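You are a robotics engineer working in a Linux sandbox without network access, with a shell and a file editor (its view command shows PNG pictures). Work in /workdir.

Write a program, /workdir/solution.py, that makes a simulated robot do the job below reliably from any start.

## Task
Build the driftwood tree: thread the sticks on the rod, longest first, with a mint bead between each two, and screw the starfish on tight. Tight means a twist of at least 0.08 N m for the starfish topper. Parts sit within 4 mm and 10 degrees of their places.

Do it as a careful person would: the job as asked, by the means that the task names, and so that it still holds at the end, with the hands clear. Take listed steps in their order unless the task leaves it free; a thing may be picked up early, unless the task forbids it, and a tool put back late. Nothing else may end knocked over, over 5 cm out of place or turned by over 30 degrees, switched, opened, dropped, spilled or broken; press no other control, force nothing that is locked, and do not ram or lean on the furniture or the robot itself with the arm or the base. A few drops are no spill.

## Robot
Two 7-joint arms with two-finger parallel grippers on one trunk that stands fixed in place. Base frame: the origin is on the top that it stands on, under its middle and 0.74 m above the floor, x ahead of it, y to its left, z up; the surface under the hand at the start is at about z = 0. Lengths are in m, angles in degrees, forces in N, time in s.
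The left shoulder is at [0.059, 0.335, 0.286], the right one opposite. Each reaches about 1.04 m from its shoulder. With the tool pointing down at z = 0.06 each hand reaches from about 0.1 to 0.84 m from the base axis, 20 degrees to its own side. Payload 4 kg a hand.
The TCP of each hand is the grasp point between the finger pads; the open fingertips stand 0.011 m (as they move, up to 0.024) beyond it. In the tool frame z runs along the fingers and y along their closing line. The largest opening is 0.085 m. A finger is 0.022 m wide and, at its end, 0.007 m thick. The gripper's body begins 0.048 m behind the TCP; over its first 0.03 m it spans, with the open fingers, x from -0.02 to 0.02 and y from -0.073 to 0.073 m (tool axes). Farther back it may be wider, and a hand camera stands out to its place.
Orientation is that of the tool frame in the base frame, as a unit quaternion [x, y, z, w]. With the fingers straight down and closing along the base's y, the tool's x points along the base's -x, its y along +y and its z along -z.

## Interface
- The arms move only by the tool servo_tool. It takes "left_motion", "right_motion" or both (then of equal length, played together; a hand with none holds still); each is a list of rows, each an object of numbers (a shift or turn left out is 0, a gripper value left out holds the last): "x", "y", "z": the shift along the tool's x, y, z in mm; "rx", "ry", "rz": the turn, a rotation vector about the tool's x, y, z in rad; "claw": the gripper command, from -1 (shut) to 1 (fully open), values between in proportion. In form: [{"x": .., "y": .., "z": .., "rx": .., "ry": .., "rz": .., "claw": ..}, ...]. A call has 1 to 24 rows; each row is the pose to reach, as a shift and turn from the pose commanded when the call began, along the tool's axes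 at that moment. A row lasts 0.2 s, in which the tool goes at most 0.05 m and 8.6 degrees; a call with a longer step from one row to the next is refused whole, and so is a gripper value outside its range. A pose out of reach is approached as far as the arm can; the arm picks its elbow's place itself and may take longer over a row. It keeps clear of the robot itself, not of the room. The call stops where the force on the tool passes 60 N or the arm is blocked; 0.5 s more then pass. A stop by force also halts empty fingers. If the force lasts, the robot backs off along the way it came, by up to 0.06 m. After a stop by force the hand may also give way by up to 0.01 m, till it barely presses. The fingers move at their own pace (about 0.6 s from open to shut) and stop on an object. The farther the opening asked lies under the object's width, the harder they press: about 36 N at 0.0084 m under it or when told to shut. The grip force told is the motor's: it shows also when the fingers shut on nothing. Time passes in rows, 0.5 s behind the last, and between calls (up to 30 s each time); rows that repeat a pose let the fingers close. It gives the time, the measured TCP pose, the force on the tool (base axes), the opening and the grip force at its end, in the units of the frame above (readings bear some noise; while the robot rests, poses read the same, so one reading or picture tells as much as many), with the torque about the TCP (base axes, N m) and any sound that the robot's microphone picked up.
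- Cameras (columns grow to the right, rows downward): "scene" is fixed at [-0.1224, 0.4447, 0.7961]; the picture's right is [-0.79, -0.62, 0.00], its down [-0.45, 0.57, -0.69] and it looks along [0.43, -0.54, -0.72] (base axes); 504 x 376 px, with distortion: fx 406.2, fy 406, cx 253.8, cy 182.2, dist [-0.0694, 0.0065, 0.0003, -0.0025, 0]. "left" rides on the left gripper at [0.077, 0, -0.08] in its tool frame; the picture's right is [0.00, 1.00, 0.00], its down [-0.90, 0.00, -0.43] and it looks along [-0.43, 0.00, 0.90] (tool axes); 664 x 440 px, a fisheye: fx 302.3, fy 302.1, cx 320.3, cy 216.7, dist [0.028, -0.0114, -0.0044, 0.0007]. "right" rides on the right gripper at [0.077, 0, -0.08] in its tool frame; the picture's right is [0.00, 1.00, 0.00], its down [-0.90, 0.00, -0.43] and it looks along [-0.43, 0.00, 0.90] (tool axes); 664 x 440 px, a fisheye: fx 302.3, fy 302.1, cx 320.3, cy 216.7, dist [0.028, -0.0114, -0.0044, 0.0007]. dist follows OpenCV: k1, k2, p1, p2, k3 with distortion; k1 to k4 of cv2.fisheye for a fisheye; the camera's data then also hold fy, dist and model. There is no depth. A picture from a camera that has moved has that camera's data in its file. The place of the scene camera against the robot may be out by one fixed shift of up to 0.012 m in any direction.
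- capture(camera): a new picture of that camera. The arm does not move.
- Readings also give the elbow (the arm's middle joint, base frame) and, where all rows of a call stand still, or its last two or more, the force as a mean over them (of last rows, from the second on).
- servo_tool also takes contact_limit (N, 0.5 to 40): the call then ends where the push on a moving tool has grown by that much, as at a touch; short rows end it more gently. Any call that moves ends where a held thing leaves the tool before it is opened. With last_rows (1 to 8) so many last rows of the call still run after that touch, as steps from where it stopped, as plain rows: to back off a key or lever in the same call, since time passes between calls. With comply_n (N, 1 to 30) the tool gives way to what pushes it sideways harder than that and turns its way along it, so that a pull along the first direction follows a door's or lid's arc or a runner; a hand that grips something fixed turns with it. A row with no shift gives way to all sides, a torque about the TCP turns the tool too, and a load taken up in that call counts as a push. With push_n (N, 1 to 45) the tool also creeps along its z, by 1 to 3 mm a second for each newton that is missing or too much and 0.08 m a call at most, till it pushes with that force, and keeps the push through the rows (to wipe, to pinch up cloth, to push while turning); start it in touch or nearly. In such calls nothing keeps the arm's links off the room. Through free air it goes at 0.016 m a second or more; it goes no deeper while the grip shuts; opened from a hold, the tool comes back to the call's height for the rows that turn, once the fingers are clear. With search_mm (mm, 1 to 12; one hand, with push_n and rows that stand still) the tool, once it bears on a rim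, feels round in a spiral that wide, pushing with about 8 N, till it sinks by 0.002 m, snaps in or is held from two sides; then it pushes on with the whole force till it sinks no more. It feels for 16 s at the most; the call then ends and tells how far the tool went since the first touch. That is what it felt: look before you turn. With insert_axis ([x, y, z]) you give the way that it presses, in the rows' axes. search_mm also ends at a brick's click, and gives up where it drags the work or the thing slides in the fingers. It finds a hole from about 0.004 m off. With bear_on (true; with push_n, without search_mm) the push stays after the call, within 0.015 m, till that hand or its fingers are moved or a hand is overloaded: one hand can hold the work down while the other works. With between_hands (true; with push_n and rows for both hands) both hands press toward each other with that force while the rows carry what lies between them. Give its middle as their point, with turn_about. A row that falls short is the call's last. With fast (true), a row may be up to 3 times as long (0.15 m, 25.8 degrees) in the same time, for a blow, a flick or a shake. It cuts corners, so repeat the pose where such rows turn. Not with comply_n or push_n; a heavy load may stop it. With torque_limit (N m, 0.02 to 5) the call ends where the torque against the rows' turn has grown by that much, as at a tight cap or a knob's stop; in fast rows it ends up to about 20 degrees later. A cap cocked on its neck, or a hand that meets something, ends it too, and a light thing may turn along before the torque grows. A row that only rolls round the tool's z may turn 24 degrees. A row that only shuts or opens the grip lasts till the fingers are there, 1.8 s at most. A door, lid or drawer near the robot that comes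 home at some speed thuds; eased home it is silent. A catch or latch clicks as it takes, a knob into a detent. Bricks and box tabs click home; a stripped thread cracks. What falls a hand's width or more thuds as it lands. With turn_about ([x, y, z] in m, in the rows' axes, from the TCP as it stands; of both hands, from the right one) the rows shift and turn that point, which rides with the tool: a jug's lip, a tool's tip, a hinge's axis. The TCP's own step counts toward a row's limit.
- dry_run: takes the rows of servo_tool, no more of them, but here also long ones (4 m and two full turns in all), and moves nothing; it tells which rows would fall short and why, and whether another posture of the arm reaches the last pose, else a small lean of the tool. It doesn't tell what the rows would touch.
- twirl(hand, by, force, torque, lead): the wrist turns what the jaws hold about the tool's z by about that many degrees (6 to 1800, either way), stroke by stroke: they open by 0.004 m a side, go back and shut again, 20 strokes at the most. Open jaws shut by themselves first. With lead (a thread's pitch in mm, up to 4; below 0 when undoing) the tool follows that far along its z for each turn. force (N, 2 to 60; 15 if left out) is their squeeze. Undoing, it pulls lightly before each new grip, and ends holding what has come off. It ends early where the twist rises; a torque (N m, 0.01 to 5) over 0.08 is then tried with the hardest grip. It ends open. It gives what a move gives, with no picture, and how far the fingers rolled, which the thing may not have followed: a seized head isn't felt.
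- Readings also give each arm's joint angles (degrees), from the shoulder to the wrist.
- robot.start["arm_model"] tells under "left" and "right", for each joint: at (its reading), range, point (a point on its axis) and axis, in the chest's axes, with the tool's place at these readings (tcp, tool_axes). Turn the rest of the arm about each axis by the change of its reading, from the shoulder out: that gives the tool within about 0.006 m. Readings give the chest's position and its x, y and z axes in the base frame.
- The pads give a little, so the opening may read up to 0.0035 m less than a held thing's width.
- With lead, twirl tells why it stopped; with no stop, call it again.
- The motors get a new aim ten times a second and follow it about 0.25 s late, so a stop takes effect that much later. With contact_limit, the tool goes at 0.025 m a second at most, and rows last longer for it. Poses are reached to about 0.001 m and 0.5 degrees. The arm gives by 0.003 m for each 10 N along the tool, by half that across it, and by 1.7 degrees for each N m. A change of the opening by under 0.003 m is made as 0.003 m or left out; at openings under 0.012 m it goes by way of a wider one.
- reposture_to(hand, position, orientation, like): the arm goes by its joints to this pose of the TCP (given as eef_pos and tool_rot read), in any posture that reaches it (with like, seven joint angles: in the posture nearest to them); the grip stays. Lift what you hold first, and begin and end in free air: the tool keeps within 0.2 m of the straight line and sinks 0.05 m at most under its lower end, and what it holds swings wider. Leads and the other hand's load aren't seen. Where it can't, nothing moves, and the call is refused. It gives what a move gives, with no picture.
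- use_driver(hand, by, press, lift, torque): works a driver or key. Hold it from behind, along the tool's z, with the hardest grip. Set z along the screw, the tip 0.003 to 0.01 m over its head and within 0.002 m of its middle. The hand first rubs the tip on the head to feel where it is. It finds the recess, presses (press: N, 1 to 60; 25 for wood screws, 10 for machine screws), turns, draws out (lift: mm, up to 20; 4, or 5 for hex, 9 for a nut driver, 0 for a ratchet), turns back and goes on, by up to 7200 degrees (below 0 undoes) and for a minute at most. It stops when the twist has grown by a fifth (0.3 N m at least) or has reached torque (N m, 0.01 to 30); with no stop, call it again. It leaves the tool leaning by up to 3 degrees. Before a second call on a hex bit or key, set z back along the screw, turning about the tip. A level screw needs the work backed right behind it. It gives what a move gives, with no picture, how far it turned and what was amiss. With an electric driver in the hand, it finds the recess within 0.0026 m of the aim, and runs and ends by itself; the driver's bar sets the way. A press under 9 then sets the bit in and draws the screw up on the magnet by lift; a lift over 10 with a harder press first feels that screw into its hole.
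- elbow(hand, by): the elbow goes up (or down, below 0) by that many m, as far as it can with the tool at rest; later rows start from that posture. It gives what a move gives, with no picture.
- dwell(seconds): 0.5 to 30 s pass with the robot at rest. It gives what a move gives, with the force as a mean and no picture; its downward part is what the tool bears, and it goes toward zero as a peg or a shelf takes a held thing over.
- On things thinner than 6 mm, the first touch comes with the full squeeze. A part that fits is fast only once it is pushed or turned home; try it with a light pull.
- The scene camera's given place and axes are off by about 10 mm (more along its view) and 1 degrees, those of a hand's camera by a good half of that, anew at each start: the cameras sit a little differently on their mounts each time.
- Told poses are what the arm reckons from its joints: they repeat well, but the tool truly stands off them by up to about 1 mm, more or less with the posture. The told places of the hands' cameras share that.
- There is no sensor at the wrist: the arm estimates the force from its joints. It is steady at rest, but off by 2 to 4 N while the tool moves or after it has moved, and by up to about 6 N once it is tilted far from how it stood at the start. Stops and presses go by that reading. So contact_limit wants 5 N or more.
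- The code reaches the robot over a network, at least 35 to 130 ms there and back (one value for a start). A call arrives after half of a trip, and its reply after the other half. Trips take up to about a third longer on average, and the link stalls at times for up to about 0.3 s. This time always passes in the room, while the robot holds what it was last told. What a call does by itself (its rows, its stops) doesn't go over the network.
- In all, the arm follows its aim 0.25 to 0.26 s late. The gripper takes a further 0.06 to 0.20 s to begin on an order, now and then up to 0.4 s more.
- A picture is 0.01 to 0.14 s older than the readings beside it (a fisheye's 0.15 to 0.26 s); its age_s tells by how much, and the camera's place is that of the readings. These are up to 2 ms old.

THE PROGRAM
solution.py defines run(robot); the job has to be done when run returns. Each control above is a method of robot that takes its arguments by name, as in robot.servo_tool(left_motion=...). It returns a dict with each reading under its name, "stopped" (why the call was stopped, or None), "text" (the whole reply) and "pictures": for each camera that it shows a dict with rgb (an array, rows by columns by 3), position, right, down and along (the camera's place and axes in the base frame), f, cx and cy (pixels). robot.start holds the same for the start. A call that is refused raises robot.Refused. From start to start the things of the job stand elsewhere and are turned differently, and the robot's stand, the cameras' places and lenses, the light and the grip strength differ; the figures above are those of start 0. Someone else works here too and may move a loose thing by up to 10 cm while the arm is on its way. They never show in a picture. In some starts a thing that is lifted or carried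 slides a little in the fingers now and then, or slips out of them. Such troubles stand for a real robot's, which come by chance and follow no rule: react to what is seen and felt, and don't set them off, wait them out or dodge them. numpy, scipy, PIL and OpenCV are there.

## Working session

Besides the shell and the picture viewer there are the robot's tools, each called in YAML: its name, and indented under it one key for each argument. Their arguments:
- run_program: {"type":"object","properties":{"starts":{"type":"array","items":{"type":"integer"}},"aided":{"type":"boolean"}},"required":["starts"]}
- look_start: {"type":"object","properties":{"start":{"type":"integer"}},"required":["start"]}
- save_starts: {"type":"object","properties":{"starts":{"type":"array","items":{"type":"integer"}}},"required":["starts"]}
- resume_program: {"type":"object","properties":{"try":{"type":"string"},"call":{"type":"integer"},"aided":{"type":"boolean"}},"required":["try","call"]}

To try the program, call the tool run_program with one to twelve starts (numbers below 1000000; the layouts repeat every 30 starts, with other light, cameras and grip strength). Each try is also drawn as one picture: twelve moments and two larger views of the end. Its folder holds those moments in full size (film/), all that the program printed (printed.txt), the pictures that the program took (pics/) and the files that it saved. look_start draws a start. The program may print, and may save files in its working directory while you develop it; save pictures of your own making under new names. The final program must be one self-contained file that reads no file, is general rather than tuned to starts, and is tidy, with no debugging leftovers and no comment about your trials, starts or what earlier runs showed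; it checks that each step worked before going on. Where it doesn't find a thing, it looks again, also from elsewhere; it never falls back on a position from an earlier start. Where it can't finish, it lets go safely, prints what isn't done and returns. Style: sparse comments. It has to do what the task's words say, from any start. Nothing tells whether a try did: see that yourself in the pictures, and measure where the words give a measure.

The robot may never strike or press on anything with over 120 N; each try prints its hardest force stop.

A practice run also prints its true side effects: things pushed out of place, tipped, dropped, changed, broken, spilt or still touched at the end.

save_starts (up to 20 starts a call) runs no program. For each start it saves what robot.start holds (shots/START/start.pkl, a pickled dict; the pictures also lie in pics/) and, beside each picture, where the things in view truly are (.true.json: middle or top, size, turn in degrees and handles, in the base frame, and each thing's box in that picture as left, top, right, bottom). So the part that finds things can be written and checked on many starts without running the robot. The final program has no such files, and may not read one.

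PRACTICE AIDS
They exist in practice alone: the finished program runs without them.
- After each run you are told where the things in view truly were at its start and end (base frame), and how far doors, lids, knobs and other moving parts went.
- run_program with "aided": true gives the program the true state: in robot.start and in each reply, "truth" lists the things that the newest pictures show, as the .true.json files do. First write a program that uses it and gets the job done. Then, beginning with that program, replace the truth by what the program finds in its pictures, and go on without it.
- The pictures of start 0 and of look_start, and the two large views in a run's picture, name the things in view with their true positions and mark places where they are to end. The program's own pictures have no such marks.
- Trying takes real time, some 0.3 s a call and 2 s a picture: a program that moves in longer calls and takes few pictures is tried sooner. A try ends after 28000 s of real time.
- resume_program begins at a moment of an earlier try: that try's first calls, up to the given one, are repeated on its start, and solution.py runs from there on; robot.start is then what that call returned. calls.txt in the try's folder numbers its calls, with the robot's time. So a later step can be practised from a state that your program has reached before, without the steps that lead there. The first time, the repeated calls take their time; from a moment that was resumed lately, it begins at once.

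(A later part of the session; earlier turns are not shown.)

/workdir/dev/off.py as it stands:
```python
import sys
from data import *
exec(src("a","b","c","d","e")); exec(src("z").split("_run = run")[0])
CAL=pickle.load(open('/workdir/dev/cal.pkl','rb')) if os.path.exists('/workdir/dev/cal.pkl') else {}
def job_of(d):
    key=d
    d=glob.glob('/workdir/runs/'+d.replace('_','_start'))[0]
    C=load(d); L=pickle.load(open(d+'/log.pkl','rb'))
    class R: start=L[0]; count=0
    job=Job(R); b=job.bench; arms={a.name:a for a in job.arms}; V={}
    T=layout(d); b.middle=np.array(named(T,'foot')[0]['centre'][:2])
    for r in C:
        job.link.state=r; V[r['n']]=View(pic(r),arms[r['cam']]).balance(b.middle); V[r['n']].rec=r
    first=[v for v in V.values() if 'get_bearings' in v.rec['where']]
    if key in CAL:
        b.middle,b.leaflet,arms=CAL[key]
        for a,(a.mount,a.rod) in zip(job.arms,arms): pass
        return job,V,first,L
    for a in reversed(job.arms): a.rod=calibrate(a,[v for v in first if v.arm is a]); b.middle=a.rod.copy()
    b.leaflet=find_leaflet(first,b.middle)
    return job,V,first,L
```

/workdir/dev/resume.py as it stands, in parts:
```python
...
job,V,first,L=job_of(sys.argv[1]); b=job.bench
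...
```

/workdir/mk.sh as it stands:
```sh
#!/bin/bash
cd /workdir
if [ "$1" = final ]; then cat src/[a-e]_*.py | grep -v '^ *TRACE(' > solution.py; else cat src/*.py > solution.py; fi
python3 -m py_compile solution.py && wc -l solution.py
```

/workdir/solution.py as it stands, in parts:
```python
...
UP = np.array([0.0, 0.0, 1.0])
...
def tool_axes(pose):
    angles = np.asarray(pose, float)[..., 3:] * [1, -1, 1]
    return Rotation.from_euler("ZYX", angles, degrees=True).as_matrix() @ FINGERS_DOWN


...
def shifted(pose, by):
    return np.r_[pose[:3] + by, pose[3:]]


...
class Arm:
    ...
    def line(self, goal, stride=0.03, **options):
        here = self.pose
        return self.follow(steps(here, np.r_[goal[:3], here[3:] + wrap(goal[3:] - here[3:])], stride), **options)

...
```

```bash
cd /workdir && cat src/e_job.py src/z_debug.py
```

```text
class Grip(NamedTuple):
    """Where a part can be pinched: the closing line, the spot, the width and how far the pads may reach below."""
    line: np.ndarray
    place: np.ndarray
    width: float
    reach: float


@dataclass
class Grasp:
    """A way to take a part. held is the part in the tool frame, bite how far inside their edges the pads touch it."""
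    arm: Arm
    part: Part
    held: Part
    width: float
    bite: float

    @property
    def pose(self):
        return self.held.carrier(self.part.centre, self.part.axes)

    def resembles(self, other):
        change = self.pose - other.pose
        return np.linalg.norm(change[:2]) < 0.018 and abs(wrap(change[3], 180)) < 25


def grips(part, middle, anywhere=False):
    x, y, _ = part.axes.T
    if part.kind == "starfish":
        tips = [tip for tip in part.centre + STAR_TIPS @ part.axes.T if tip[2] > ground_under(tip, middle) + 0.003]
        found = [(y, part.centre, part.size[1], 0.022)]
        found += [(unit(a - b), (a + b) / 2, np.linalg.norm(a - b) + 0.003, 0.009)
                  for a, b in itertools.combinations(tips, 2) if anywhere]
    elif part.kind == "stick":
        offsets = np.linspace(-1, 1, 7) * (part.size[0] / 2 - 0.012) if anywhere else [0]
        found = [(heading(part.yaw + 90), part.centre + offset * x, STICK_WIDTH, 0.007) for offset in offsets]
    else:
        lines = [heading(a) for a in range(0, 180, 15)] if part.upright else [x]
        found = [(line, part.centre, BEAD_WIDTH, 0.01) for line in lines]
    return [Grip(way * line, *more) for line, *more in found for way in (1, -1) if abs(line[2]) < 0.7]


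def resting(part, tilt):
    """The part as it rests on level 0 at a pitch and roll."""
    balls, axes = filling(part)[0], turned(0, *tilt)
    return replace(part, centre=UP * (balls[:, 3] - balls[:, :3] @ axes[2]).max(), axes=axes)


def leans_for(part):
    """Leans at which the rod passes the hand while it holds a part at its place."""
    if part.kind == "starfish":
        return (0,)
    depth = ROD_TOP - part.centre[2]
    return (12, 26, 36, 40)[int(depth > 0.05) + int(depth > 0.108):]


def column(pose, height):
    return np.array([shifted(pose, UP * height * share) for share in (0, 0.2, 0.5, 1)])


def merit(gaps, rooms, enough=0.015):
    if gaps.min() < 0.001 or rooms.min() < 0:
        return -np.inf
    return 2 * min(gaps.min() / enough, 1) + min(rooms.min() / 25, 1)


def ranked(options):
    return sorted((option for option in options if option[0] > -np.inf), key=lambda option: -option[0])


class Planner:
    """Chooses grasps and places."""

    def __init__(self, bench):
        self.bench = bench

    def vantage(self, arm, target, way, heights):
        """A pose whose camera looks down on a target from a side, or None."""
        bench = self.bench
        for height in heights:
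            eye = target + height * UP + 0.08 * heading(way)
            poses = np.array([pose_with(CAMERA_AT, eye, yaw, lean)
                              for yaw in range(0, 360, 15) for lean in range(-35, 11, 15)])
            gaps, rooms = bench.leeway(arm, poses, hand_balls(0.085), bench.obstacles() + arm_boxes(bench.other(arm)))
            aim = tool_axes(poses) @ CAMERA_AXES[:, 2] @ unit(target - eye)
            usable = (gaps > 0.025) & (rooms > 5) & (aim > 0.88)
            if usable.any():
                scores = 10 * aim + np.minimum(rooms / 25, 1) - abs(wrap(poses[:, 3] - arm.pose[3])) / 200
                return poses[usable][scores[usable].argmax()]
        return None

    def grasp(self, arm, part, grip, lean, aside=0.0):
        """The hand on a grip, with its pads' lowest corner just clear of what the part rests on."""
        line, place, width, reach = grip
        slope = np.degrees(np.arcsin(line[2]))
        give = 5 if part.kind == "starfish" else 15
        tool = turned(bearing(line) - 90, 0, slope - np.clip(slope, -give, give)) @ turned(0, -lean) @ FINGERS_DOWN
        place = place - UP * width / 2 * (abs(line[2]) - abs(tool[2, 1]))
        ground = part.bottom[2] if part.sure else ground_under(place, self.bench.middle)
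        reach = np.clip(place[2] - ground - 0.0013 - (width / 2 + 0.007) * abs(tool[2, 1]), 0.005, reach)
        sin, cos = np.sin(np.radians(abs(lean))), np.cos(np.radians(lean))
        least_bite = 0.002 if part.kind == "stick" else 0.0035
        x = max(0.0, PAD_HALF - (reach - least_bite * cos) / (sin + 1e-9)) + aside
        bite = (reach - (PAD_HALF - x) * sin) / cos
        pad = [x if lean >= 0 else -x, 0, finger_tip(width) - bite]
        return Grasp(arm, part, part.in_tool(pose_from(place - tool @ pad, tool)), width, min(bite, PAD_HALF - abs(x)))

    def at_part(self, grasp, boxes):
        bench, part = self.bench, grasp.part
        if ground_under(part.centre, bench.middle) < BOARD_TOP:
            boxes = boxes + [bench.board()]
        poses = column(grasp.pose, HOVER)
        gaps, rooms = bench.leeway(grasp.arm, poses, hand_balls(grasp.width + SLACK), boxes + part.prongs)
        if gaps.min() > 0:
            lifted = box_gaps(part.balls + np.pad(poses[:, :3] - poses[0, :3], ((0, 0), (0, 1)))[:, None], boxes)
            if lifted.min() < min(lifted[0], 0) - 0.004:
                return -np.inf
        own_side = grasp.arm.side * (part.centre[1] - bench.middle[1]) > 0
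        failures = sum(grasp.resembles(miss) for miss in bench.misses)
        return merit(gaps, rooms) + 0.5 * own_side - 0.7 * failures

    def at_rod(self, goal, boxes):
        """For each arm and lean, how good the hand's headings are that set a part in its place."""
        scores = {}
        for arm, lean, grip in itertools.product(self.bench.arms, leans_for(goal), grips(goal, self.bench.middle)):
            grasp = self.grasp(arm, goal, grip, lean)
            poses = column(grasp.pose, ROD_TOP + 0.02 - goal.bottom[2])
            score = merit(*self.bench.leeway(arm, poses, hand_balls(grasp.width + SLACK), boxes), enough=0.03)
            scores.setdefault((arm, lean), []).append((score - lean / 100, grasp.pose[3]))
        return scores

    def threadings(self, part, endings, boxes):
        """Ways to bring an upright part onto the rod: merit, grasp and the hand's heading there."""
        for ((arm, lean), ends), grip in itertools.product(endings.items(), grips(part, self.bench.middle)):
            grasp = self.grasp(arm, part, grip, lean)
            yaw = grasp.pose[3]
            score, end = max((score - abs(wrap(end - yaw)) / 300, end) for score, end in ends)
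            yield score + self.at_part(grasp, boxes), grasp, end

    def shifts(self, part, boxes, leans=range(-60, 51, 5), asides=(-0.006, -0.003, 0, 0.003, 0.006)):
        """Ways to set a part down elsewhere, upright if possible: merit, grasp and the tilt that it will rest at."""
        rests = [(tilt, resting(part, tilt)) for tilt in ([UPRIGHT] if part.sure else RESTS[part.kind])]
        pinches = grips(part, self.bench.middle, anywhere=True)
        for arm, grip, lean, aside in itertools.product(self.bench.arms, pinches, leans, asides):
            grasp = self.grasp(arm, part, grip, lean, aside)
            if grasp.bite < 0.0019:
                continue
            balls = hand_balls(grasp.width)
            score = self.at_part(grasp, boxes) + 300 * min(grasp.bite, 0.007) - abs(grasp.pose[4:]) @ [0.01, 0.02]
            score -= 15 * np.linalg.norm(grip.place - part.centre) * (part.kind == "stick")
            for tilt, rest in rests:
                up = grasp.held.axes @ rest.axes[2]
                heights = rest.centre[2] + (balls[:, :3] - grasp.held.centre) @ up - balls[:, 3]
                _, sideways, down = -up
                topples = part.kind == "starfish" and rest.upright and heights.min() < 0.002
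                if down > 0.4 and heights[balls[:, 2] < -0.06].min() > 0.008 and not topples:
                    awkward = 4 * (1 - down) ** 2 + abs(sideways) - 400 * min(heights.min(), 0)
                    yield score - awkward - 4 * (not rest.upright), grasp, tilt

    def best_threading(self, parts, goal):
        bench = self.bench
        endings = self.at_rod(goal, bench.surroundings(parts[0]))
        return ranked(option for part in parts for option in
                      self.threadings(part, endings, bench.obstacles(part, finished=goal.kind == "starfish")))[:1]

    def best_shift(self, parts):
        options = [option for part in parts for option in self.shifts(part, self.bench.obstacles(part))]
        unlike = {}
        for _, grasp, tilt in ranked(options):
            unlike.setdefault((grasp.arm, tilt, *np.round(grasp.pose[3:] / 20)), (grasp, tilt))
        for grasp, tilt in list(unlike.values())[:40]:
            if self.resting_place(grasp.arm, grasp.held, grasp.width, tilt, grasp.part):
                return grasp, tilt
        return None

    def best_turn(self, stick, turn):
        """The best way to turn a stick on the rod by one of its ends: merit, arm and the hand's poses."""
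        bench, options = self.bench, []
        yaws = stick.yaw + np.linspace(0, turn, 16)
        swept = box_gaps(np.array([replace(stick, axes=turned(yaw)).balls for yaw in yaws]), bench.surroundings())
        if swept.min() < min(swept[0], 0):
            return []
        pad, balls = [0, 0, finger_tip(STICK_WIDTH) - 0.007], hand_balls(2 * STICK_WIDTH)
        choices = itertools.product(bench.arms, (0, 180), (0, 180), (0, 0.007, 0.014), range(-45, 46, 15))
        for arm, end, facing, inset, lean in choices:
            radius = stick.size[0] / 2 - inset
            arc = np.array([pose_with(pad, stick.centre + radius * heading(a), a + facing, lean) for a in yaws + end])
            ways_in = [bench.drawn_back(arc[i], height) for i in (0, -1) for height in np.linspace(0, HOVER, 8)]
            score = merit(*bench.leeway(arm, np.r_[arc, ways_in], balls, bench.obstacles(stick)), enough=0.008)
            options.append((score + 40 * inset - abs(lean) / 100, arm, arc))
        return ranked(options)[:1]

    def access(self, part, boxes):
        """A rough measure of how well a hand can get at a part; minus infinity if none can."""
        options = self.shifts(part, boxes, range(-45, 46, 15), (-0.006, 0, 0.006))
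        return max((score for score, _, _ in options), default=-np.inf)

    def swings(self, part):
        """Turns of the whole stack that let a hand get at a part under it, each with its merit."""
        stack = self.bench.stack
        for turn in (40, -40, 70, -70) if stack else ():
            boxes = self.bench.obstacles(part, *stack) + [padded(replace(p, axes=turned(p.yaw + turn))) for p in stack]
            yield self.access(part, boxes) - abs(turn) / 100, turn

    def within_reach(self, part, *without):
        return self.access(part, self.bench.obstacles(part, *without)) > -np.inf

    def blockers(self, part):
        """The loose parts without any one of which a hand could get at this one, if need be after a swing."""
        near = [other for other in self.bench.loose if 0 < np.linalg.norm(other.centre - part.centre) < 0.12]
        return ([other for other in near if self.within_reach(part, other)]
                or [other for other in near if self.within_reach(part, other, *self.bench.stack)])

    def resting_place(self, arm, held, width, tilt, instead_of=None):
        """The held part on a free spot of the board from where it can be taken further, or None."""
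        bench = self.bench
        boxes, later = (bench.obstacles(instead_of, finished=finished) for finished in (False, held.kind == "starfish"))
        hand_rooms = [(part.centre + 0.1 * UP, turned(part.yaw), (0.06, 0.16 if part.kind == "stick" else 0.06, 0.14))
                      for part in bench.loose if part is not instead_of]
        spots = grid([*bench.middle, BOARD_TOP], 0.1, 0.28, 0.02).reshape(-1, 3) + resting(held, tilt).centre
        hand, options = hand_balls(width + SLACK), []
        for axes in (turned(yaw, *tilt) for yaw in range(0, 360, 15)):
            balls = replace(held, centre=np.zeros(3), axes=axes).balls + np.pad(spots, ((0, 0), (0, 1)))[:, None]
            poses = held.carrier(np.zeros(3), axes) + np.pad(spots, ((0, 0), (0, 3)))
            free = box_gaps(balls, later + hand_rooms)
            usable = (free > 0.008) & (joint_room(arm_posture(arm.side, poses)[2]) > 0)
            if usable.any():
                gaps, rooms = np.min([bench.leeway(arm, poses[usable] + [0, 0, lift, 0, 0, 0], hand, boxes)
                                      for lift in (0, HOVER)], 0)
                scores = np.clip([free[usable] / 0.06, gaps / 0.02, rooms / 15], 0, 1).prod(0)
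                options += [(score, place, axes) for score, place in zip(scores, spots[usable]) if score > 0.04]
        np.random.default_rng(0).shuffle(options)
        goal = next(part for part in bench.places[bench.built:] if part.size == held.size)
        endings = self.at_rod(goal, [bench.leaflet])
        places = []
        for score, place, axes in ranked(options)[:300]:
            part = replace(held, centre=place, axes=axes, sure=False)
            if part.upright:
                onward = self.threadings(part, endings, later)
            else:
                onward = self.shifts(part, boxes, (-45, 45), (0,))
            places += [(2 * score + option[0], part) for option in ranked(onward)[:1]]
            if len(places) == (24 if part.upright else 120):
                break
        return ranked(places)[0][1] if places else None


class Job:
    def __init__(self, robot):
        self.link = Link(robot)
        self.arms = [Arm(self.link, name) for name in SIDES]
        self.bench = Bench(self.arms)
        self.planner = Planner(self.bench)
        self.rounds = 0

    # Looking

    def look(self, arm):
        return arm.look().balance(self.bench.middle)

    def find_bench(self):
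        for arm in self.arms:
            x, y, z = arm.pose[:3]
            arm.line(np.array([x, y, max(z, 0.35), 15 * arm.side, 0, 0]))
        for x, y, z in ((0.33, 0.22, 0.36), (0.36, 0.17, 0.42), (0.3, 0.27, 0.44)):
            views = []
            for arm in self.arms:
                arm.line(np.array([x, y * arm.side, z, 90 * arm.side, -25, 0]))
                arm.raise_elbow(np.inf)
                views.append(arm.look())
            feet = [foot for foot in map(find_foot, views) if foot is not None]
            if feet:
                self.bench.middle = np.mean(feet, 0)[:2]
                views = [view.balance(self.bench.middle) for view in views]
                self.bench.leaflet = find_leaflet(views, self.bench.middle)
                if self.bench.leaflet:
                    return views
        raise Trouble("the slate foot or the leaflet is nowhere to be seen")

    def circle_rod(self, arm, height):
        self.clear_for(arm)
        views = []
        for yaw, lean, way in ((70, -15, -90), (110, -25, 0), (140, -8, 180), (190, -15, 90)):
            place = np.r_[self.bench.middle, ROD_TOP + height] + 0.015 * heading(way * arm.side)
< truncated lines 285-423 >
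...     raise Trouble(f"the fingers met something beside the {part.kind}")
            if part.sure and not still_there(self.look(arm), part, self.bench.obstacles(part)):
                raise Trouble(f"the {part.kind} is not between the fingers")
            held = part.in_tool(arm.pose)
            arm.shut()
            TRACE("note", self, "shut", arm.width, np.round(1000 * (arm.pose - grasp.pose)[:3], 1))
            if abs(arm.width - grasp.width) > (0.006 if part.sure or part.kind == "starfish" else grasp.width - 0.01):
                arm.open(grasp.width + SLACK)
                raise Trouble(f"the fingers missed the {part.kind}")
            arm.load = replace(grasp.held, centre=held.centre * [1, 0, 1] + grasp.held.centre * [0, 1, 0])
            self.bench.loose.remove(part)
            self.bench.misses.clear()
        finally:
            arm.line(hover, stride=0.015)
        TRACE("held", self, arm)
        arm.check_grip()

    def put_down(self, arm, tilt=UPRIGHT):
        """Sets the load on a free spot; a stick held on edge is set aslant, so that it tips flat."""
        on_edge = arm.load.kind == "stick" and arm.width < (STICK_WIDTH + STICK_HEIGHT) / 2 - 0.002
        part = self.planner.resting_place(arm, arm.load, arm.width, (0, 38) if on_edge else tilt)
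        if part is None:
            raise Trouble(f"there is no room for the {arm.load.kind}")
        goal = arm.load.carrier(part.centre, part.axes)
        self.bench.travel(arm, shifted(goal, UP * HOVER))
        arm.lower(goal, ((0.012, 0.005, 10), (-0.008, 0.001, 6)))
        TRACE("put", self, arm)
        arm.let_go()
        if on_edge:
            arm.line(shifted(arm.pose, -0.028 * tool_axes(goal)[:, 2]), stride=0.004)
        arm.line(shifted(arm.pose, UP * HOVER), stride=0.015)

    # Building

    def make_handy(self, goal):
        """Plans how a part gets to its place; if need be, it is first set down somewhere else."""
        for _ in range(TRIES):
            parts = [part for part in self.bench.loose if part.size == goal.size]
            if not parts:
                raise Trouble(f"the next {goal.kind} is not in view")
            unsure = [part for part in parts if not part.sure]
            if unsure and not any(part.sure and self.planner.within_reach(part) for part in parts):
                parts = unsure[:1]
                self.inspect(parts[0])
            parts = [part for part in parts if part.sure] or parts
            plans = self.planner.best_threading(parts, goal) if parts[0].sure else []
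            if plans:
                return plans[0]
            if not (self.shift(parts) or self.uncover(parts[0]) or self.shift(self.planner.blockers(parts[0]))):
                break
            self.look_round()
        raise Trouble(f"no hand can bring the {goal.kind} to the rod")

    def shift(self, parts):
        """Sets one of the parts down in a better place, if a hand can."""
        plan = self.planner.best_shift(parts)
        if plan:
            grasp, tilt = plan
            TRACE("note", self, "RESCUE", grasp.part.kind, grasp.part.size[0], grasp.arm.name, np.round(grasp.pose[3:]), round(grasp.width, 3), "tilt", tilt)
            self.pick(grasp)
            self.put_down(grasp.arm, tilt)
        return bool(plan)

    def turn_stick(self, stick, turn):
        """Turns a stick on the rod by one of its ends, if a hand can. What lies on it turns along."""
        plans = self.planner.best_turn(stick, turn)
        for _, arm, arc in plans:
            TRACE("note", self, "TURN", arm.name, np.round(arc[0] * [1000, 1000, 1000, 1, 1, 1]), turn)
            self.clear_for(arm)
            arm.open(2 * STICK_WIDTH)
            self.bench.travel(arm, self.bench.drawn_back(arc[0], HOVER))
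            if not arm.line(arc[0], stride=0.004, contact_limit=8):
                arm.shut()
                if not arm.slipped:
                    arm.open(arm.width + 0.005)  # a squeezed tip would flick aside when it is let go
                    arm.follow(arc, contact_limit=15)
                TRACE("note", self, "turned", arm.width, self.link.state["stopped"], arm.reading("wrist_force"))
                arm.open(2 * STICK_WIDTH)
            arm.line(self.bench.drawn_back(arm.pose, HOVER), stride=0.015)
        return bool(plans)

    def uncover(self, part):
        near = np.linalg.norm(part.centre[:2] - self.bench.middle) < (STICK_LENGTHS[0] + part.size[0]) / 2 + 0.02
        return near and any(self.turn_stick(self.bench.stack[0], turn) for _, turn in ranked(self.planner.swings(part)))

    def straighten(self):
        """Turns the sticks on the rod back to their places, from the bottom up."""
        bench = self.bench
        fallen = any(part.kind == "stick" and not part.sure for part in bench.loose)
        for limit in np.linspace(FAN_TOLERANCE - 2.5, FAN_TOLERANCE - 0.5, TRIES):
            if fallen or not bench.askew(limit) or not self.turn_stick(*bench.askew(limit)[0]):
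                return
            self.look_at_tree()

    def bring_to_rod(self):
        """Holds the next part over the rod. Returns the arm and its pose with the part in place."""
        self.straighten()
        goal = self.bench.places[self.bench.built]
        _, grasp, yaw = self.make_handy(goal)
        TRACE("note", self, "PLAN", self.bench.built, grasp.part.kind, grasp.arm.name, np.round([*grasp.pose[3:5], yaw]), self.link.state["time"])
        arm, axes = grasp.arm, turned(yaw - grasp.pose[3]) @ grasp.part.axes
        self.pick(grasp)
        home = arm.load.carrier(np.r_[arm.rod, goal.centre[2]], axes)
        gap = 0.032 if goal.kind == "starfish" else 0.02  # the starfish can slide far down and still be held
        try:
            self.bench.travel(arm, shifted(home, UP * (ROD_TOP + gap - goal.bottom[2])))
        except Trouble:
            # What slips right over the rod may well be on it.
            if not arm.slipped or np.linalg.norm(arm.pose[:2] - home[:2]) > 0.008:
                raise
        TRACE("held", self, arm)
        return arm, home

    def add_layer(self):
        arm, home = self.bring_to_rod()
        kind, width = arm.load.kind, arm.width
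        depth = ROD_TOP - arm.load.in_room(home).bottom[2]
        seat = home.copy()
        try:
            for _ in range(6):
                if arm.slipped and not arm.regain([shifted(seat, UP * (depth - STUD)), seat], width):
                    arm.load = None
                    raise Trouble(f"the {kind} slipped out of the fingers")
                stopped = arm.lower(seat, ((depth + 0.006, 0.003, 8), (depth - STUD - 0.005, 0.0015, 6),
                                           (0.008, 0.008, 10), (-0.008, 0.001, 6)))
                TRACE("note", self, "lowered", "tip %.1f seat %.1f" % (1000 * (arm.pose[2] - home[2] - depth), 1000 * (arm.pose[2] - home[2])), arm.reading("wrist_force"))
                if arm.slipped:
                    continue
                if not stopped or arm.pose[2] < seat[2] + 0.005:
                    break
                arm.feel_for_hole(6)
                seat[:2] = arm.pose[:2]
                TRACE("note", self, "search", np.round((arm.pose[:3] - home[:3] - UP * depth) @ turned(home[3]) * 1000, 1), arm.reading("wrist_force"))
                if np.linalg.norm(seat - home) > 0.009:
                    raise Trouble(f"the {kind} missed the rod")
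            TRACE("held", self, arm)
            if abs(arm.pose[2] - home[2]) > 0.007:
                raise Trouble(f"the {kind} did not come to rest at its height")
            arm.let_go()
            self.bench.stack.append(self.bench.places[self.bench.built])
        finally:
            arm.line(shifted(seat, UP * (depth + 0.02)))

    def top_off(self):
        self.make_handy(self.bench.places[-1])
        self.look_at_tree()
        arm, home = self.bring_to_rod()
        try:
            arm.seat_starfish(home)
            arm.load = None
            arm.tighten(home[2] - 0.002)
            self.bench.stack.append(replace(self.bench.places[-1], axes=turned(arm.pose[3])))
        finally:
            if arm.load is None:
                arm.open(0.08)
            arm.line(shifted(arm.pose, UP * HOVER))

    def insist(self, step):
        """Does a step; after a trouble it frees the hands, looks round and begins the step anew."""
        for tries_left in reversed(range(TRIES)):
            try:
                if tries_left < TRIES - 1:
                    self.free_hands()
                    self.look_round()
                return step()
            except Trouble as trouble:
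                TRACE("note", self, "TROUBLE", trouble)
                if not tries_left:
                    raise
                print(f"Starting this step again, because {trouble}.")

    def free_hands(self):
        for arm in self.arms:
            if arm.load is not None:
                arm.shut()
                if not arm.slipped:
                    self.put_down(arm)
            arm.load = None

    def build(self):
        bench = self.bench
        # The starfish must not stand where the branches will cover it.
        self.insist(lambda: self.make_handy(bench.places[-1]))
        while bench.built < len(bench.places) - 1:
            self.insist(self.add_layer)
        self.insist(self.top_off)

    def run(self):
        try:
            self.get_bearings()
            self.build()
            print("The tree is built and the starfish is tight.")
            for stick, turn in self.bench.askew(FAN_TOLERANCE):
                print(f"Not done: the {1000 * stick.size[0]:.0f} mm stick is still turned by {abs(turn):.0f} degrees.")
        except Trouble as trouble:
            left = 2 * len(STICK_LENGTHS) - 1 - self.bench.built
            print(f"Not done, because {trouble}.",
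                  f"Still to fit: {(left + 1) // 2} sticks, {left // 2} beads and the starfish.")
        if self.bench.leaflet is not None:
            for step in (self.free_hands, *(functools.partial(self.park, arm) for arm in self.arms)):
                with contextlib.suppress(Trouble):
                    step()


def run(robot):
    Job(robot).run()


import pickle, traceback
class Spy:
    def __init__(s, robot):
        s.r = robot; s.start = robot.start; s.Refused = robot.Refused; s.count = 0; s.log = []
        s.seen = robot.start.get("truth", []); s.everything = list(s.seen)
        s.keep("start", {}, robot.start)
    def keep(s, name, kw, o):
        rec = {k: v for k, v in o.items() if k != "pictures"}
        rec["pictures"] = {c: {k: v for k, v in p.items() if k != "rgb"} for c, p in o.get("pictures", {}).items()}
        rec.update(wall=time.time(), n=s.count, call=name, args=kw, where=[f.name for f in traceback.extract_stack()[-9:-2]])
        s.log.append(rec)
    def __getattr__(s, name):
        def f(**kw):
            s.count += 1
            where = [f.name for f in traceback.extract_stack()]
            how = DROPS.get(s.job.bench.built)
            key = [k for k in kw if k.endswith("_motion")]
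            if how and key and "follow" in where and any(a.load is not None for a in s.job.arms) and "pick" not in where and "make_handy" not in where:
                how[0] -= 1
                if how[0] < 0:
                    del DROPS[s.job.bench.built]
                    rows = kw[key[0]]
                    s.r.servo_tool(**{**kw, key[0]: rows[:max(1, int(len(rows) * how[1]))]})
                    s.r.servo_tool(**{key[0]: [{"claw": 0.6}] * 2})
                    o = dict(s.r.servo_tool(**{key[0]: [{"claw": -1 if how[2] else -0.75}] * 2}), stopped="FAKE the held thing left the tool")
                    s.count += 2; s.keep(name, kw, o); print("  #%d DROP" % s.count, where[-6:-3])
                    return o
            o = getattr(s.r, name)(**kw)
            s.keep(name, kw, o)
            if name == "capture":
                s.seen = o.get("truth", []); s.everything += s.seen
            for l in o.get("text", "").split("\n"):
                if l.startswith("heard") or ("search_mm" in kw and not l.startswith(("left", "right", "chest", "time"))): print("   #%d" % s.count, l)
            return o
        return f
DROPS, RESUME, FAKE = {}, None, None
def TRACE(what, job, arm=None, part=None, *more):
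    if what == "fit":
        print("  fit", arm.kind, np.round(arm.centre * 1000, 1), np.round(Rotation.from_matrix(arm.axes).as_euler("ZYX", degrees=True)), arm.sure, "misfit %.2f" % part); return
    spy = job.link.robot
    if what == "note":
        print("  #%d" % spy.count, arm, "" if part is None else part, *more); return
    if what == "fan":
        b = job.bench; T = [t for l in spy.log[-30:] if l["call"] == "capture" for t in l.get("truth", []) if "stick" in t["name"]]
        true = [([None] + [round(wrap(t["yaw"] - 90 - f, 180)) for t in T if np.linalg.norm(t["centre"] - s.centre) < 0.006])[-1] for s, f in zip(b.stack[::2], FAN)]
        print("  #%d fan" % spy.count, [round(wrap(s.yaw - 90 - f, 180)) for s, f in zip(b.stack[::2], FAN)], "true", true); return
    if arm and part is None:
        if arm.load is None: return
        part = arm.load.in_room(arm.pose)
    if what == "stock":
        print("  #%d stock" % spy.count, " ".join("%s%d(%d,%d%s)" % (p.kind[:3], p.size[0] * 1000, *(p.centre[:2] - job.bench.middle) * 1000, "" if p.sure else ",T%d" % np.degrees(np.arccos(p.axes[2, 2]))) for p in sorted(job.bench.loose, key=lambda p: p.size[0])))
        return
    T = [t for t in spy.log[-1].get("truth", []) if part.kind in t["name"]]
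    feet = [t for t in spy.everything if "foot" in t["name"]]
    if not T or not feet:
        return
    t = min(T, key=lambda t: np.linalg.norm(t["centre"] - part.centre))
    e = (t["centre"] - part.centre + np.r_[arm.rod - feet[0]["centre"][:2], 0]) @ turned(arm.pose[3])
    print("  #%d %s: true-est" % (spy.count, what), np.round(e * 1000, 1), "yaw", "-" if part.kind == "bead" else round(wrap(t["yaw"] - part.yaw, 180)), "tilt", t["tilt"])
def setup(job):
    if RESUME:
        def bearings():
            b = job.bench; b.middle, b.leaflet, n, arms = pickle.loads(RESUME); b.stack = b.places[:n]
            for a, (a.mount, a.rod, a.board_tone, a.slate_tone) in zip(job.arms, arms): pass
            job.look_round()
        job.get_bearings = bearings
    if FAKE: FAKE(job)
_run = run
def run(robot):
    np.set_printoptions(suppress=True, linewidth=200)
    spy = Spy(robot)
    import io, contextlib
    buf = io.StringIO()
    try:
        with contextlib.redirect_stdout(buf):
            try:
                spy.job = job = Job(spy)
                setup(job)
                job.run()
            except Exception:
                print("CRASH", traceback.format_exc())
    finally:
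        pickle.dump(spy.log, open("log.pkl", "wb"))
        open("out.txt", "w").write(buf.getvalue())
        print("\n".join(l[:150] for l in buf.getvalue().split("\n")[-3:]))
```

```bash
cd /workdir && cat src/c_arm.py; sed -n 283,425p src/e_job.py
```

```text
class Link:
    """The robot and its newest readings."""

    def __init__(self, robot):
        self.robot = robot
        self.state = robot.start

    def call(self, control, **arguments):
        try:
            self.state = getattr(self.robot, control)(**arguments)
        except self.robot.Refused as refusal:
            raise Trouble(f"{control} was refused: {refusal}") from refusal
        return self.state


def steps(start, goal, stride, swing=6.5):
    """Poses from start (left out) to goal, at most a stride and a swing apart."""
    change = goal - start
    count = int(max(1, np.ceil(np.linalg.norm(change[:3]) / stride), np.ceil(np.linalg.norm(change[3:]) / swing)))
    return start + change * np.arange(1, count + 1)[:, None] / count


class Arm:
    def __init__(self, link, name):
        self.link, self.name, self.side = link, name, SIDES[name]
        self.mount = np.zeros(6)
        self.board_tone = np.zeros(3)
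        self.slate_tone = None
        self.rod = None
        self.load = None

    def reading(self, key):
        return np.array(self.link.state[f"{self.name}_{key}"], float)

    @property
    def pose(self):
        return pose_from(self.reading("eef_pos"), Rotation.from_quat(self.reading("tool_rot")).as_matrix())

    @property
    def width(self):
        return float(self.reading("width"))

    @property
    def dazzled(self):
        """Whether the board comes out nearly white in this hand's camera."""
        return self.board_tone[0] > 5.47

    def servo(self, rows, **options):
        """Plays rows and returns why they were stopped, or None."""
        return self.link.call("servo_tool", **{f"{self.name}_motion": rows}, **options)["stopped"]

    def follow(self, poses, **options):
        for batch in np.array_split(poses, -(-len(poses) // 24)):
            here = self.pose
            axes = tool_axes(here)
            shifts = 1000 * (batch[:, :3] - here[:3]) @ axes
            turns = Rotation.from_matrix(axes.T @ tool_axes(batch)).as_rotvec()
            rows = [dict(zip(("x", "y", "z", "rx", "ry", "rz"), row)) for row in np.c_[shifts, turns].tolist()]
            stopped = self.servo(rows, **options)
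            if stopped:
                return stopped
        return None

    def line(self, goal, stride=0.03, **options):
        here = self.pose
        return self.follow(steps(here, np.r_[goal[:3], here[3:] + wrap(goal[3:] - here[3:])], stride), **options)

    def lower(self, pose, stages):
        """Goes down to heights over a pose, each with its stride and contact limit. Tells if it was stopped."""
        return any(self.line(shifted(pose, UP * height), stride, contact_limit=limit)
                   for height, stride, limit in stages if self.pose[2] > pose[2] + height)

    def feel_for_hole(self, reach):
        self.servo([{}] * 3, push_n=5, search_mm=reach, insert_axis=(-UP @ tool_axes(self.pose)).tolist())

    def touch(self, pose, lift):
        """Rises, moves over a pose and comes straight down. Returns the hand's z where it is stopped."""
        if lift:
            self.line(shifted(self.pose, UP * lift))
            self.line(shifted(pose, UP * (self.pose[2] - pose[2])), stride=0.003, contact_limit=8)
        self.lower(pose, [(-0.012, 0.0008, 6)])
        self.check_grip()
        return self.pose[2]

    def screw(self, angle, stride, twist=TIGHT):
        """Turns clockwise about the rod. Tells if the twist stopped it."""
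        axis = np.r_[self.rod - self.pose[:2], 0] @ tool_axes(self.pose)
        angles = np.linspace(0, angle, round(angle / stride) + 1)[1:]
        stopped = self.servo([{"rz": np.radians(a), "z": 1000 * PITCH * a / 360} for a in angles],
                             torque_limit=twist, turn_about=axis.tolist())
        if stopped and "torque" not in stopped:
            raise Trouble(f"the {self.name} hand was stopped: {stopped}")
        return bool(stopped)

    @property
    def slipped(self):
        return self.width < 0.008 or "left the tool" in (self.link.state["stopped"] or "")

    def check_grip(self):
        if self.slipped:
            kind, self.load = self.load.kind, None
            raise Trouble(f"the {kind} slipped out of the fingers")

    def let_go(self):
        self.open(self.width + SLACK)
        self.load = None

    def raise_elbow(self, gap):
        """Undoes the elbow's sideways drift, if the gap round the hand allows for its swaying meanwhile."""
        pose = self.pose
        joints = arm_posture(self.side, pose[None])[2][0]
        drift = abs(self.reading("joint angles") - joints).max()
        if drift > 16 and gap > 0.007 + (drift / 280) ** 2:
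            with contextlib.suppress(Trouble):
                self.link.call("reposture_to", hand=self.name, position=pose[:3].tolist(),
                               orientation=self.reading("tool_rot").tolist(), like=joints.tolist())

    def open(self, width):
        self.servo([{"claw": float(min(1.0, width / 0.0425 - 1))}])

    def shut(self):
        self.servo([{"claw": -1.0}] * 2)

    def look(self):
        time.sleep(0.5)
        return View(self.link.robot.capture(camera=self.name)["pictures"][self.name], self)

    def regain(self, seats, width):
        """Feels down the rod for a part that left the fingers over it."""
        for seat in seats:
            if self.pose[2] > seat[2] - 0.004:
                self.open(0.06)
                self.lower(seat, ((0.008, 0.008, 10), (0, 0.001, 6)))
                self.open(width - 0.009)
                if self.width > width - 0.004:
                    return True
        return False

    def seat_starfish(self, home):
        """Brings the socket over the rod's end: it then sits lower than it does on its rim."""
        self.check_grip()
        rim = self.touch(shifted(home, 0.0055 * tool_axes(home)[:, 1]), 0.009)
        if rim < home[2] - 0.0035:
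            raise Trouble("the starfish missed the rod")
        sunk = rim - self.touch(home, 0.009)
        TRACE("note", self.link.robot.job, "rim %.1f sunk %.1f" % (1000 * (rim - home[2]), 1000 * sunk))
        for _ in range(2):
            if abs(sunk) < 0.002:
                self.feel_for_hole(6)
                TRACE("note", self.link.robot.job, "search", np.round((self.pose[:3] - [*home[:2], rim]) @ turned(home[3]) * 1000, 1), self.reading("wrist_force"))
                sunk = rim - self.touch(self.pose, 0)
                TRACE("note", self.link.robot.job, "sunk %.1f" % (1000 * sunk))
        TRACE("held", self.link.robot.job, self)
        if not 0.002 <= sunk < 0.0055 or np.linalg.norm(self.pose[:2] - home[:2]) > 0.007:
            raise Trouble("the starfish did not go onto the rod")

    def tighten(self, height):
        """Gives the starfish half turns, slowly near the thread's end, until its twist stops the hand."""
        turn, stops = 0, 0
        # Away from the thread's end a stop may be noise, so there it has to repeat.
        while stops < (4 if turn < THREAD_TURN - 25 else 2 if turn > THREAD_TURN + 30 else 1):
            if turn > 360 * STUD / PITCH:
                raise Trouble("the starfish turns without getting tight")
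            yaw = self.pose[3]
            room, free = wrap(yaw - STROKE_ENDS[self.name] - 90) + 90, THREAD_TURN - 45 - turn
            if room < 15 and not stops:
                self.open(0.08)
                self.follow(steps(self.pose, np.r_[self.rod, min(self.pose[2], height), yaw + 180, 0, 0], 0.01, 7.6))
                self.shut()
                if abs(self.width - STAR_SIZE[1]) > 0.004:
                    raise Trouble("the starfish did not stay on the rod")
                continue
            angle, stride = (min(room + 45, 72), 3) if stops or free < 10 else (min(room, free, 180), 7.5)
            stops = stops + 1 if self.screw(max(angle, 10), stride) else 0
            turn += wrap(yaw - self.pose[3] - 90) + 90
            TRACE("note", self.link.robot.job, "stroke", round(turn), stops, np.round(self.pose * [1000, 1000, 1000, 1, 1, 1], 1), self.reading("wrist_force"), self.reading("torque")[2], self.reading("joint angles")[6], [(t["centre"][2], t["yaw"]) for t in self.link.state.get("truth", []) if "star" in t["name"]])
        if turn < 0.7 * THREAD_TURN:
            raise Trouble("the starfish jams above the top stick")
        to_front = THREAD_TURN + WIND_UP - turn
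        if 3 < to_front < 45:
            self.screw(to_front, 3, twist=2 * TIGHT)
            TRACE("note", self.link.robot.job, "stroke last", to_front, self.link.state["stopped"], self.reading("torque")[2], [(t["centre"][2], t["yaw"]) for t in self.link.state.get("truth", []) if "star" in t["name"]])


        for yaw, lean, way in ((70, -15, -90), (110, -25, 0), (140, -8, 180), (190, -15, 90)):
            place = np.r_[self.bench.middle, ROD_TOP + height] + 0.015 * heading(way * arm.side)
            self.bench.travel(arm, pose_with(CAMERA_AT, place, yaw * arm.side, lean))
            views.append(self.look(arm))
        return views

    def get_bearings(self):
        views = self.find_bench()
        for arm in reversed(self.arms):
            for height in (0.135, 0.15, 0.165):
                if arm.rod is None:
                    views += self.circle_rod(arm, height)
                    arm.rod = calibrate(arm, [view for view in views if view.arm is arm])
            if arm.rod is None:
                raise Trouble(f"the {arm.name} camera can't make out the rod")
            self.bench.middle = arm.rod.copy()
        self.bench.leaflet = find_leaflet(views, self.bench.middle) or self.bench.leaflet
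        self.take_stock(views)

    def survey(self, arm, target, ways, heights):
        self.clear_for(arm)
        views = []
        for way in ways:
            pose = self.planner.vantage(arm, target, way, heights)
            if pose is not None:
                self.bench.travel(arm, pose)
                arm.open(0.085)
                views.append(self.look(arm))
        return views

    def look_round(self):
        self.rounds += 1
        ways = 130 + 50 * self.rounds + np.array([0, 120, 240])
        views = [view for arm in self.arms for view in
                 self.survey(arm, np.r_[self.bench.middle + [0.04, 0.19 * arm.side], 0], ways, (0.42, 0.47))]
        if len(views) < 2:
            raise Trouble("the hands get no view of the board")
        leaflet = find_leaflet(views, self.bench.middle)
        if leaflet and np.allclose(leaflet[2], self.bench.leaflet[2], atol=0.03):
            self.bench.leaflet = leaflet
        self.take_stock(views)

    def look_at_tree(self):
        arm = min(self.arms, key=lambda arm: (arm.dazzled, abs(arm.pose[1] - self.bench.middle[1])))
        views = self.survey(arm, self.bench.places[-2].centre, (0, 45, 135, 180, 225, 315), (0.15, 0.2, 0.25))
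        if len(views) > 2:
            self.measure_fan(views)
        else:
            self.look_round()

    def looks(self, views, kind, *but):
        """Each view with a mask of the known things that could hide such a part or pass for one."""
        bench = self.bench
        boxes = [padded(part) for part in bench.loose if part.sure] + bench.tree(*but) + bench.fixtures()
        if kind == "stick":
            boxes += [bench.leaflet, block(*bench.middle + LABEL_AT, *LABEL_SIZE, 0, BOARD_TOP)]
        return [(view, view.clear_of(boxes) * (1 - view.glare * (kind == "stick"))) for view in views]

    def take_stock(self, views):
        """Finds the loose parts: by their holes, else where they were, else by their colour."""
        bench = self.bench
        seen = parts_with_holes(views, bench.middle)
        covered = [part for part in bench.loose
                   if part.sure and part.kind == "stick" and any(shows(view, part) for view in views)]
        missing, bench.loose = bench.places[bench.built:], []
        for part in seen + covered:
            taken = [other.box for other in bench.loose if part in seen] + bench.tree() + [bench.leaflet]
            wanted = [goal for goal in missing if goal.size == part.size]
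            if wanted and not bench.doubted(part) and box_gaps(np.r_[part.centre, 0.004][None, None], taken)[0] > 0:
                bench.loose.append(part)
                missing.remove(wanted[0])
        if bench.stack:
            self.measure_fan(views)
        for goal in {goal.kind: goal for goal in reversed(missing)}.values():
            looks = self.looks(views, goal.kind)
            part = spot(goal, looks, bench.middle, bench.leaflet)
            if part:
                part, misfit = outline(part, looks, bench.middle)
                bench.loose.append(replace(part, sure=part.sure and misfit < 0.35 and not bench.doubted(part)))
        TRACE("stock", self)

    def measure_fan(self, views):
        sticks, places = self.bench.stack[::2], self.bench.places[:self.bench.built:2]
        for stick, yaw in zip(sticks, fan_seen(places, self.looks(views, "stick", *sticks))):
            stick.axes = turned(yaw)
        TRACE("fan", self)

    def inspect(self, part):
        """Measures from close by how a part lies that is not sure."""
        bench = self.bench
        ways, heights = np.arange(45, 405, 90) + 20 * self.rounds, (0.2, 0.27, 0.34)
        arm = max(self.arms, key=lambda arm: arm.side * part.centre[1] - 1.5 * arm.dazzled + sum(
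            self.planner.vantage(arm, part.centre, way, heights) is not None for way in ways))
        views = self.survey(arm, part.centre, ways, heights)
        found, misfit = outline(part, self.looks(views, part.kind), bench.middle)
        if misfit > 0.8:
            raise Trouble(f"the {part.kind} can't be made out")
        part.centre, part.axes, part.sure = found.centre, found.axes, found.sure
        TRACE("inspected", self, arm, part)

    def find_again(self, arm, part):
        view = self.look(arm)
        if part.kind == "starfish" or not part.sure:
            look = (view, view.unhidden) if part.sure else self.looks([view], part.kind)[0]
            found, misfit = fit_outline(part, [sight_of(part, *look)], guesses=[[1, 1, 1]], placing=lambda x: (
                part.centre + np.r_[x[:2], 0] / 1000, turned(x[2]) @ part.axes))
            TRACE("note", self, "misfit", round(misfit, 2), np.round(1000 * (found.centre - part.centre), 1))
            near = [found] if misfit < (1.5 if part.kind == "stick" else 0.8) else []
        else:
            near = flat_parts(view, self.bench.middle, part.centre[:2], 0.02, 0.02, part.size[0])
        near = [found for found in near
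                if found.kind == part.kind and np.linalg.norm(found.centre - part.centre) < 0.01]
        if not near:
            raise Trouble(f"the {part.kind} is no longer where it was")
        if part.sure:
            part.centre, part.axes = near[0].centre, turned(wrap(near[0].yaw - part.yaw, 180)) @ part.axes
        TRACE("found", self, arm, part)

    # Moving

    def park(self, arm):
        goal = self.bench.parking(arm)
        if np.linalg.norm(arm.pose[:3] - goal[:3]) > 0.02:
            self.bench.travel(arm, goal)
            arm.raise_elbow(np.inf)

    def clear_for(self, arm):
        self.park(self.bench.other(arm))

    def pick(self, grasp):
        arm, part = grasp.arm, grasp.part
        self.clear_for(arm)
        hover = shifted(grasp.pose, UP * HOVER)
        arm.open(grasp.width + SLACK)
        self.bench.travel(arm, hover)
        self.bench.misses.append(grasp)
        self.find_again(arm, part)
        try:
            arm.lower(grasp.pose, ((0.02, 0.008, 12), (0.005, 0.004, 8), (0, 0.0015, 8)))
            if arm.pose[2] > grasp.pose[2] + 0.004:
                raise Trouble(f"the fingers met something beside the {part.kind}")
            if part.sure and not still_there(self.look(arm), part, self.bench.obstacles(part)):
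                raise Trouble(f"the {part.kind} is not between the fingers")
```

```bash
cd /workdir && cat dev/resume.py; ls runs | tail -30; ls runs/059*; tail -30 runs/059*330/out.txt
```

```text
from off import *
# resume.py 019_63 built  -> appends the calibration of that run to solution.py
job,V,first,L=job_of(sys.argv[1]); b=job.bench
open('/workdir/solution.py','a').write('\nRESUME = %r\n'%pickle.dumps((b.middle,b.leaflet,int(sys.argv[2]),[(a.mount,a.rod,a.board_tone,a.slate_tone) for a in job.arms])))
057_start314
057_start315
057_start316
057_start317
057_start318
057_start319
057_start320
057_start321
057_start322
057_start323
058_start324
058_start325
058_start326
058_start327
058_start328
058_start329
058_start330
058_start331
058_start332
058_start333
058_start334
058_start335
059_start330
060_start330
061_start330
062_start330
063_start330
064_start330
065_start330
066_start330
calls.txt
film
film.png
log.pkl
out.txt
pics
printed.txt
solution.py
  #290 lowered tip -10.5 seat 10.5 [ 0.8 -0.8  2.5]
   #291 the right tool went since the first touch: [0.0003, 0.0003, -0.0108]
   #291 stopped in row 3 (right hand): it sank and bears again, or is held from two sides; the commanded pose is now the measured one
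  #291 search [ -0.4   0.7 -21.4] [-0.5 -0.5  1.2]
  #292 lowered tip -21.4 seat -0.4 [-0.3 -0.9  1.6]
  #292 held: true-est [ 0.5  0.3 -0.1] yaw 0 tilt 0
  #326 fan [0, -2, 2, 0, -4, 0] true [0, 0, 0, 0, -1, 0]
  #326 PLAN 11 starfish right [145.  -0. 163.] 611.9
  #330 misfit 0.04 [-0.7  0.1  0. ]
  #330 found: true-est [-1.3  0.2  0. ] yaw 0 tilt 0
  #335 shut 0.016 [-0.1  0.2 -0.3]
  #336 held: true-est [-1.4 -0.3  0.2] yaw 0 tilt 0
  #338 held: true-est [-1.1  0.8 -0.1] yaw 1 tilt 0
  #345 rim 0.2 sunk 3.1 
  #345 held: true-est [-1.3  0.5 -0.1] yaw 1 tilt 0
  #346 stroke 28 0 [267.7 -19.8 248.6 135.2   0.3  -0. ] [-3.9  1.7  2.3] 0.14 -101.8 [(0.247, -44.0)]
  #350 stroke 208 0 [267.  -19.5 248.1 135.   -0.    0.1] [-2.   0.6  1.1] 0.05 -102.9 [(0.247, 136.0)]
  #354 stroke 388 0 [269.  -21.2 248.  134.8   0.    0.3] [0.3 0.1 0. ] 0.02 -102.6 [(0.246, -44.0)]
  #358 stroke 568 0 [268.4 -20.9 246.8 135.    0.1   0. ] [ 2.8 -0.9  1. ] 0.25 -102.1 [(0.246, 136.0)]
  #362 stroke 748 0 [268.6 -20.8 246.2 134.4  -0.1  -0. ] [1.2 0.  1. ] 0.04 -103.1 [(0.245, -44.0)]
  #366 stroke 927 0 [268.6 -21.3 245.8 135.1   0.1  -0.1] [-1.4 -2.   0. ] 0.1 -101.8 [(0.245, 137.0)]
  #370 stroke 1107 0 [268.8 -21.  246.5 135.1  -0.1   0.1] [-0.5 -3.3  2.8] 0.11 -102.2 [(0.244, -43.0)]
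  #374 stroke 1287 0 [268.3 -20.8 244.9 135.   -0.   -0.3] [ 1.1 -4.1  1.9] 0.2 -102.1 [(0.244, 137.0)]
  #378 stroke 1467 0 [268.6 -21.  244.4 134.8   0.   -0.1] [-0.7 -1.7  0.4] 0.01 -102.1 [(0.243, -43.0)]
  #382 stroke 1647 0 [267.9 -20.4 244.5 134.8  -0.    0. ] [-0.2 -1.9  2.4] 0.12 -102.4 [(0.243, 137.0)]
  #386 stroke 1828 0 [268.3 -20.9 243.9 135.1   0.1  -0.1] [-0.8 -2.4  0.6] 0.13 -101.6 [(0.242, -43.0)]
  #390 stroke 2008 0 [268.5 -21.1 242.8 135.1   0.   -0.1] [1.8 1.2 0. ] 0.13 -102.0 [(0.242, 137.0)]
  #394 stroke 2064 1 [ 268.4  -20.6  243.  -100.9    0.3    0. ] [-1.5 -2.5  1.5] -0.13 16.2 [(0.242, 95.0)]
  #395 stroke last 7.404331726129385 None 0.51 [(0.242, 89.0)]
The tree is built and the starfish is tight.
```

```bash
cd /workdir && ./mk.sh && sed -n 288,300p runs/059_start330/calls.txt | cut -c1-150; cd dev && OMP_NUM_THREADS=1 timeout 300 python3 resume.py 059_330 11 && cd .. && cp solution.py /tmp/base_resume.py && cat > /tmp/fake.py <<'EOF'

def FAKE(job):
    slides = list(SLIDES)
    for arm in job.arms:
        def shut(arm=arm, real=arm.shut):
            if slides and job.bench.built == 11 and "pick" in [f.name for f in traceback.extract_stack()] and "shift" not in [f.name for f in traceback.extract_stack()]:
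                s = slides.pop(0)
                print("FAKE slide", s)
                arm.line(shifted(arm.pose, UP * s[2] + s[0] * tool_axes(arm.pose)[:, 0]))
            real()
        arm.shut = shut
EOF
cat /tmp/base_resume.py /tmp/fake.py > solution.py; echo "SLIDES=[(0,0,0.016)]" >> solution.py; python3 -m py_compile solution.py
```

```text
1820 solution.py
288 557.7 s servo_tool
289 559.3 s servo_tool
290 562.9 s servo_tool
291 567.0 s servo_tool
292 568.5 s servo_tool
293 569.6 s servo_tool
294 570.6 s servo_tool
295 572.4 s servo_tool
296 574.2 s servo_tool
297 575.4 s servo_tool
298 575.9 s capture
299 577.3 s servo_tool
300 578.1 s servo_tool
```

resume_program:
  try: "059_start330"
  call: 294
  aided: true

```text
start 330: the program ran to its end; ended at 874 s after 136 calls; force stops 0; side effects: none; picture: runs/067_start330/film.png
truly, at the start (base frame, m): driftwood stick middle [0.243, 0.195, 0.019], turned -88.0 degrees; mint barrel bead middle [0.308, -0.205, 0.02], turned -90.0 degrees; driftwood stick middle [0.187, -0.235, 0.019], turned -92.0 degrees; mint barrel bead middle [0.291, -0.244, 0.02], turned 6.0 degrees; driftwood stick middle [0.359, 0.185, 0.019], turned -93.0 degrees; mint barrel bead middle [0.308, -0.315, 0.02], turned -90.0 degrees; driftwood stick middle [0.183, 0.18, 0.019], turned -87.0 degrees; mint barrel bead middle [0.363, -0.23, 0.02], turned -90.0 degrees; driftwood stick middle [0.248, -0.255, 0.019], turned -86.0 degrees; mint barrel bead middle [0.36, -0.273, 0.02], turned 84.0 degrees; driftwood stick middle [0.301, 0.13, 0.019], turned -93.0 degrees; starfish topper middle [0.297, -0.158, 0.044], turned -36.0 degrees; driftwood tree leaflet middle [0.514, -0.07, 0.133], turned -91.0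 degrees; slate tree foot middle [0.268, -0.02, 0.115], turned -90.0 degrees; driftwood project board middle [0.268, -0.02, 0.011], turned -90.0 degrees
truly, at the end (base frame, m): driftwood stick middle [0.268, -0.021, 0.059], turned -82.0 degrees; mint barrel bead middle [0.269, -0.02, 0.189], turned -91.0 degrees; driftwood stick middle [0.267, -0.02, 0.087], turned -115.0 degrees; mint barrel bead middle [0.268, -0.021, 0.16], turned -39.0 degrees; driftwood stick middle [0.267, -0.021, 0.116], turned 110.0 degrees; driftwood stick middle [0.269, -0.02, 0.145], turned -101.0 degrees; driftwood stick middle [0.269, -0.02, 0.174], turned -64.0 degrees; mint barrel bead middle [0.269, -0.021, 0.131], turned 82.0 degrees; driftwood stick middle [0.269, -0.021, 0.203], turned -98.0 degrees; starfish topper middle [0.268, -0.02, 0.242], turned 84.0 degrees
  #128 stroke 2075 1 [ 268.5  -19.8  244.7 -111.    -0.     0.2] [-2.2 -2.9  1.5] -0.22 7.1 [(0.242, 84.0)]
The tree is built and the starfish is tight.
```

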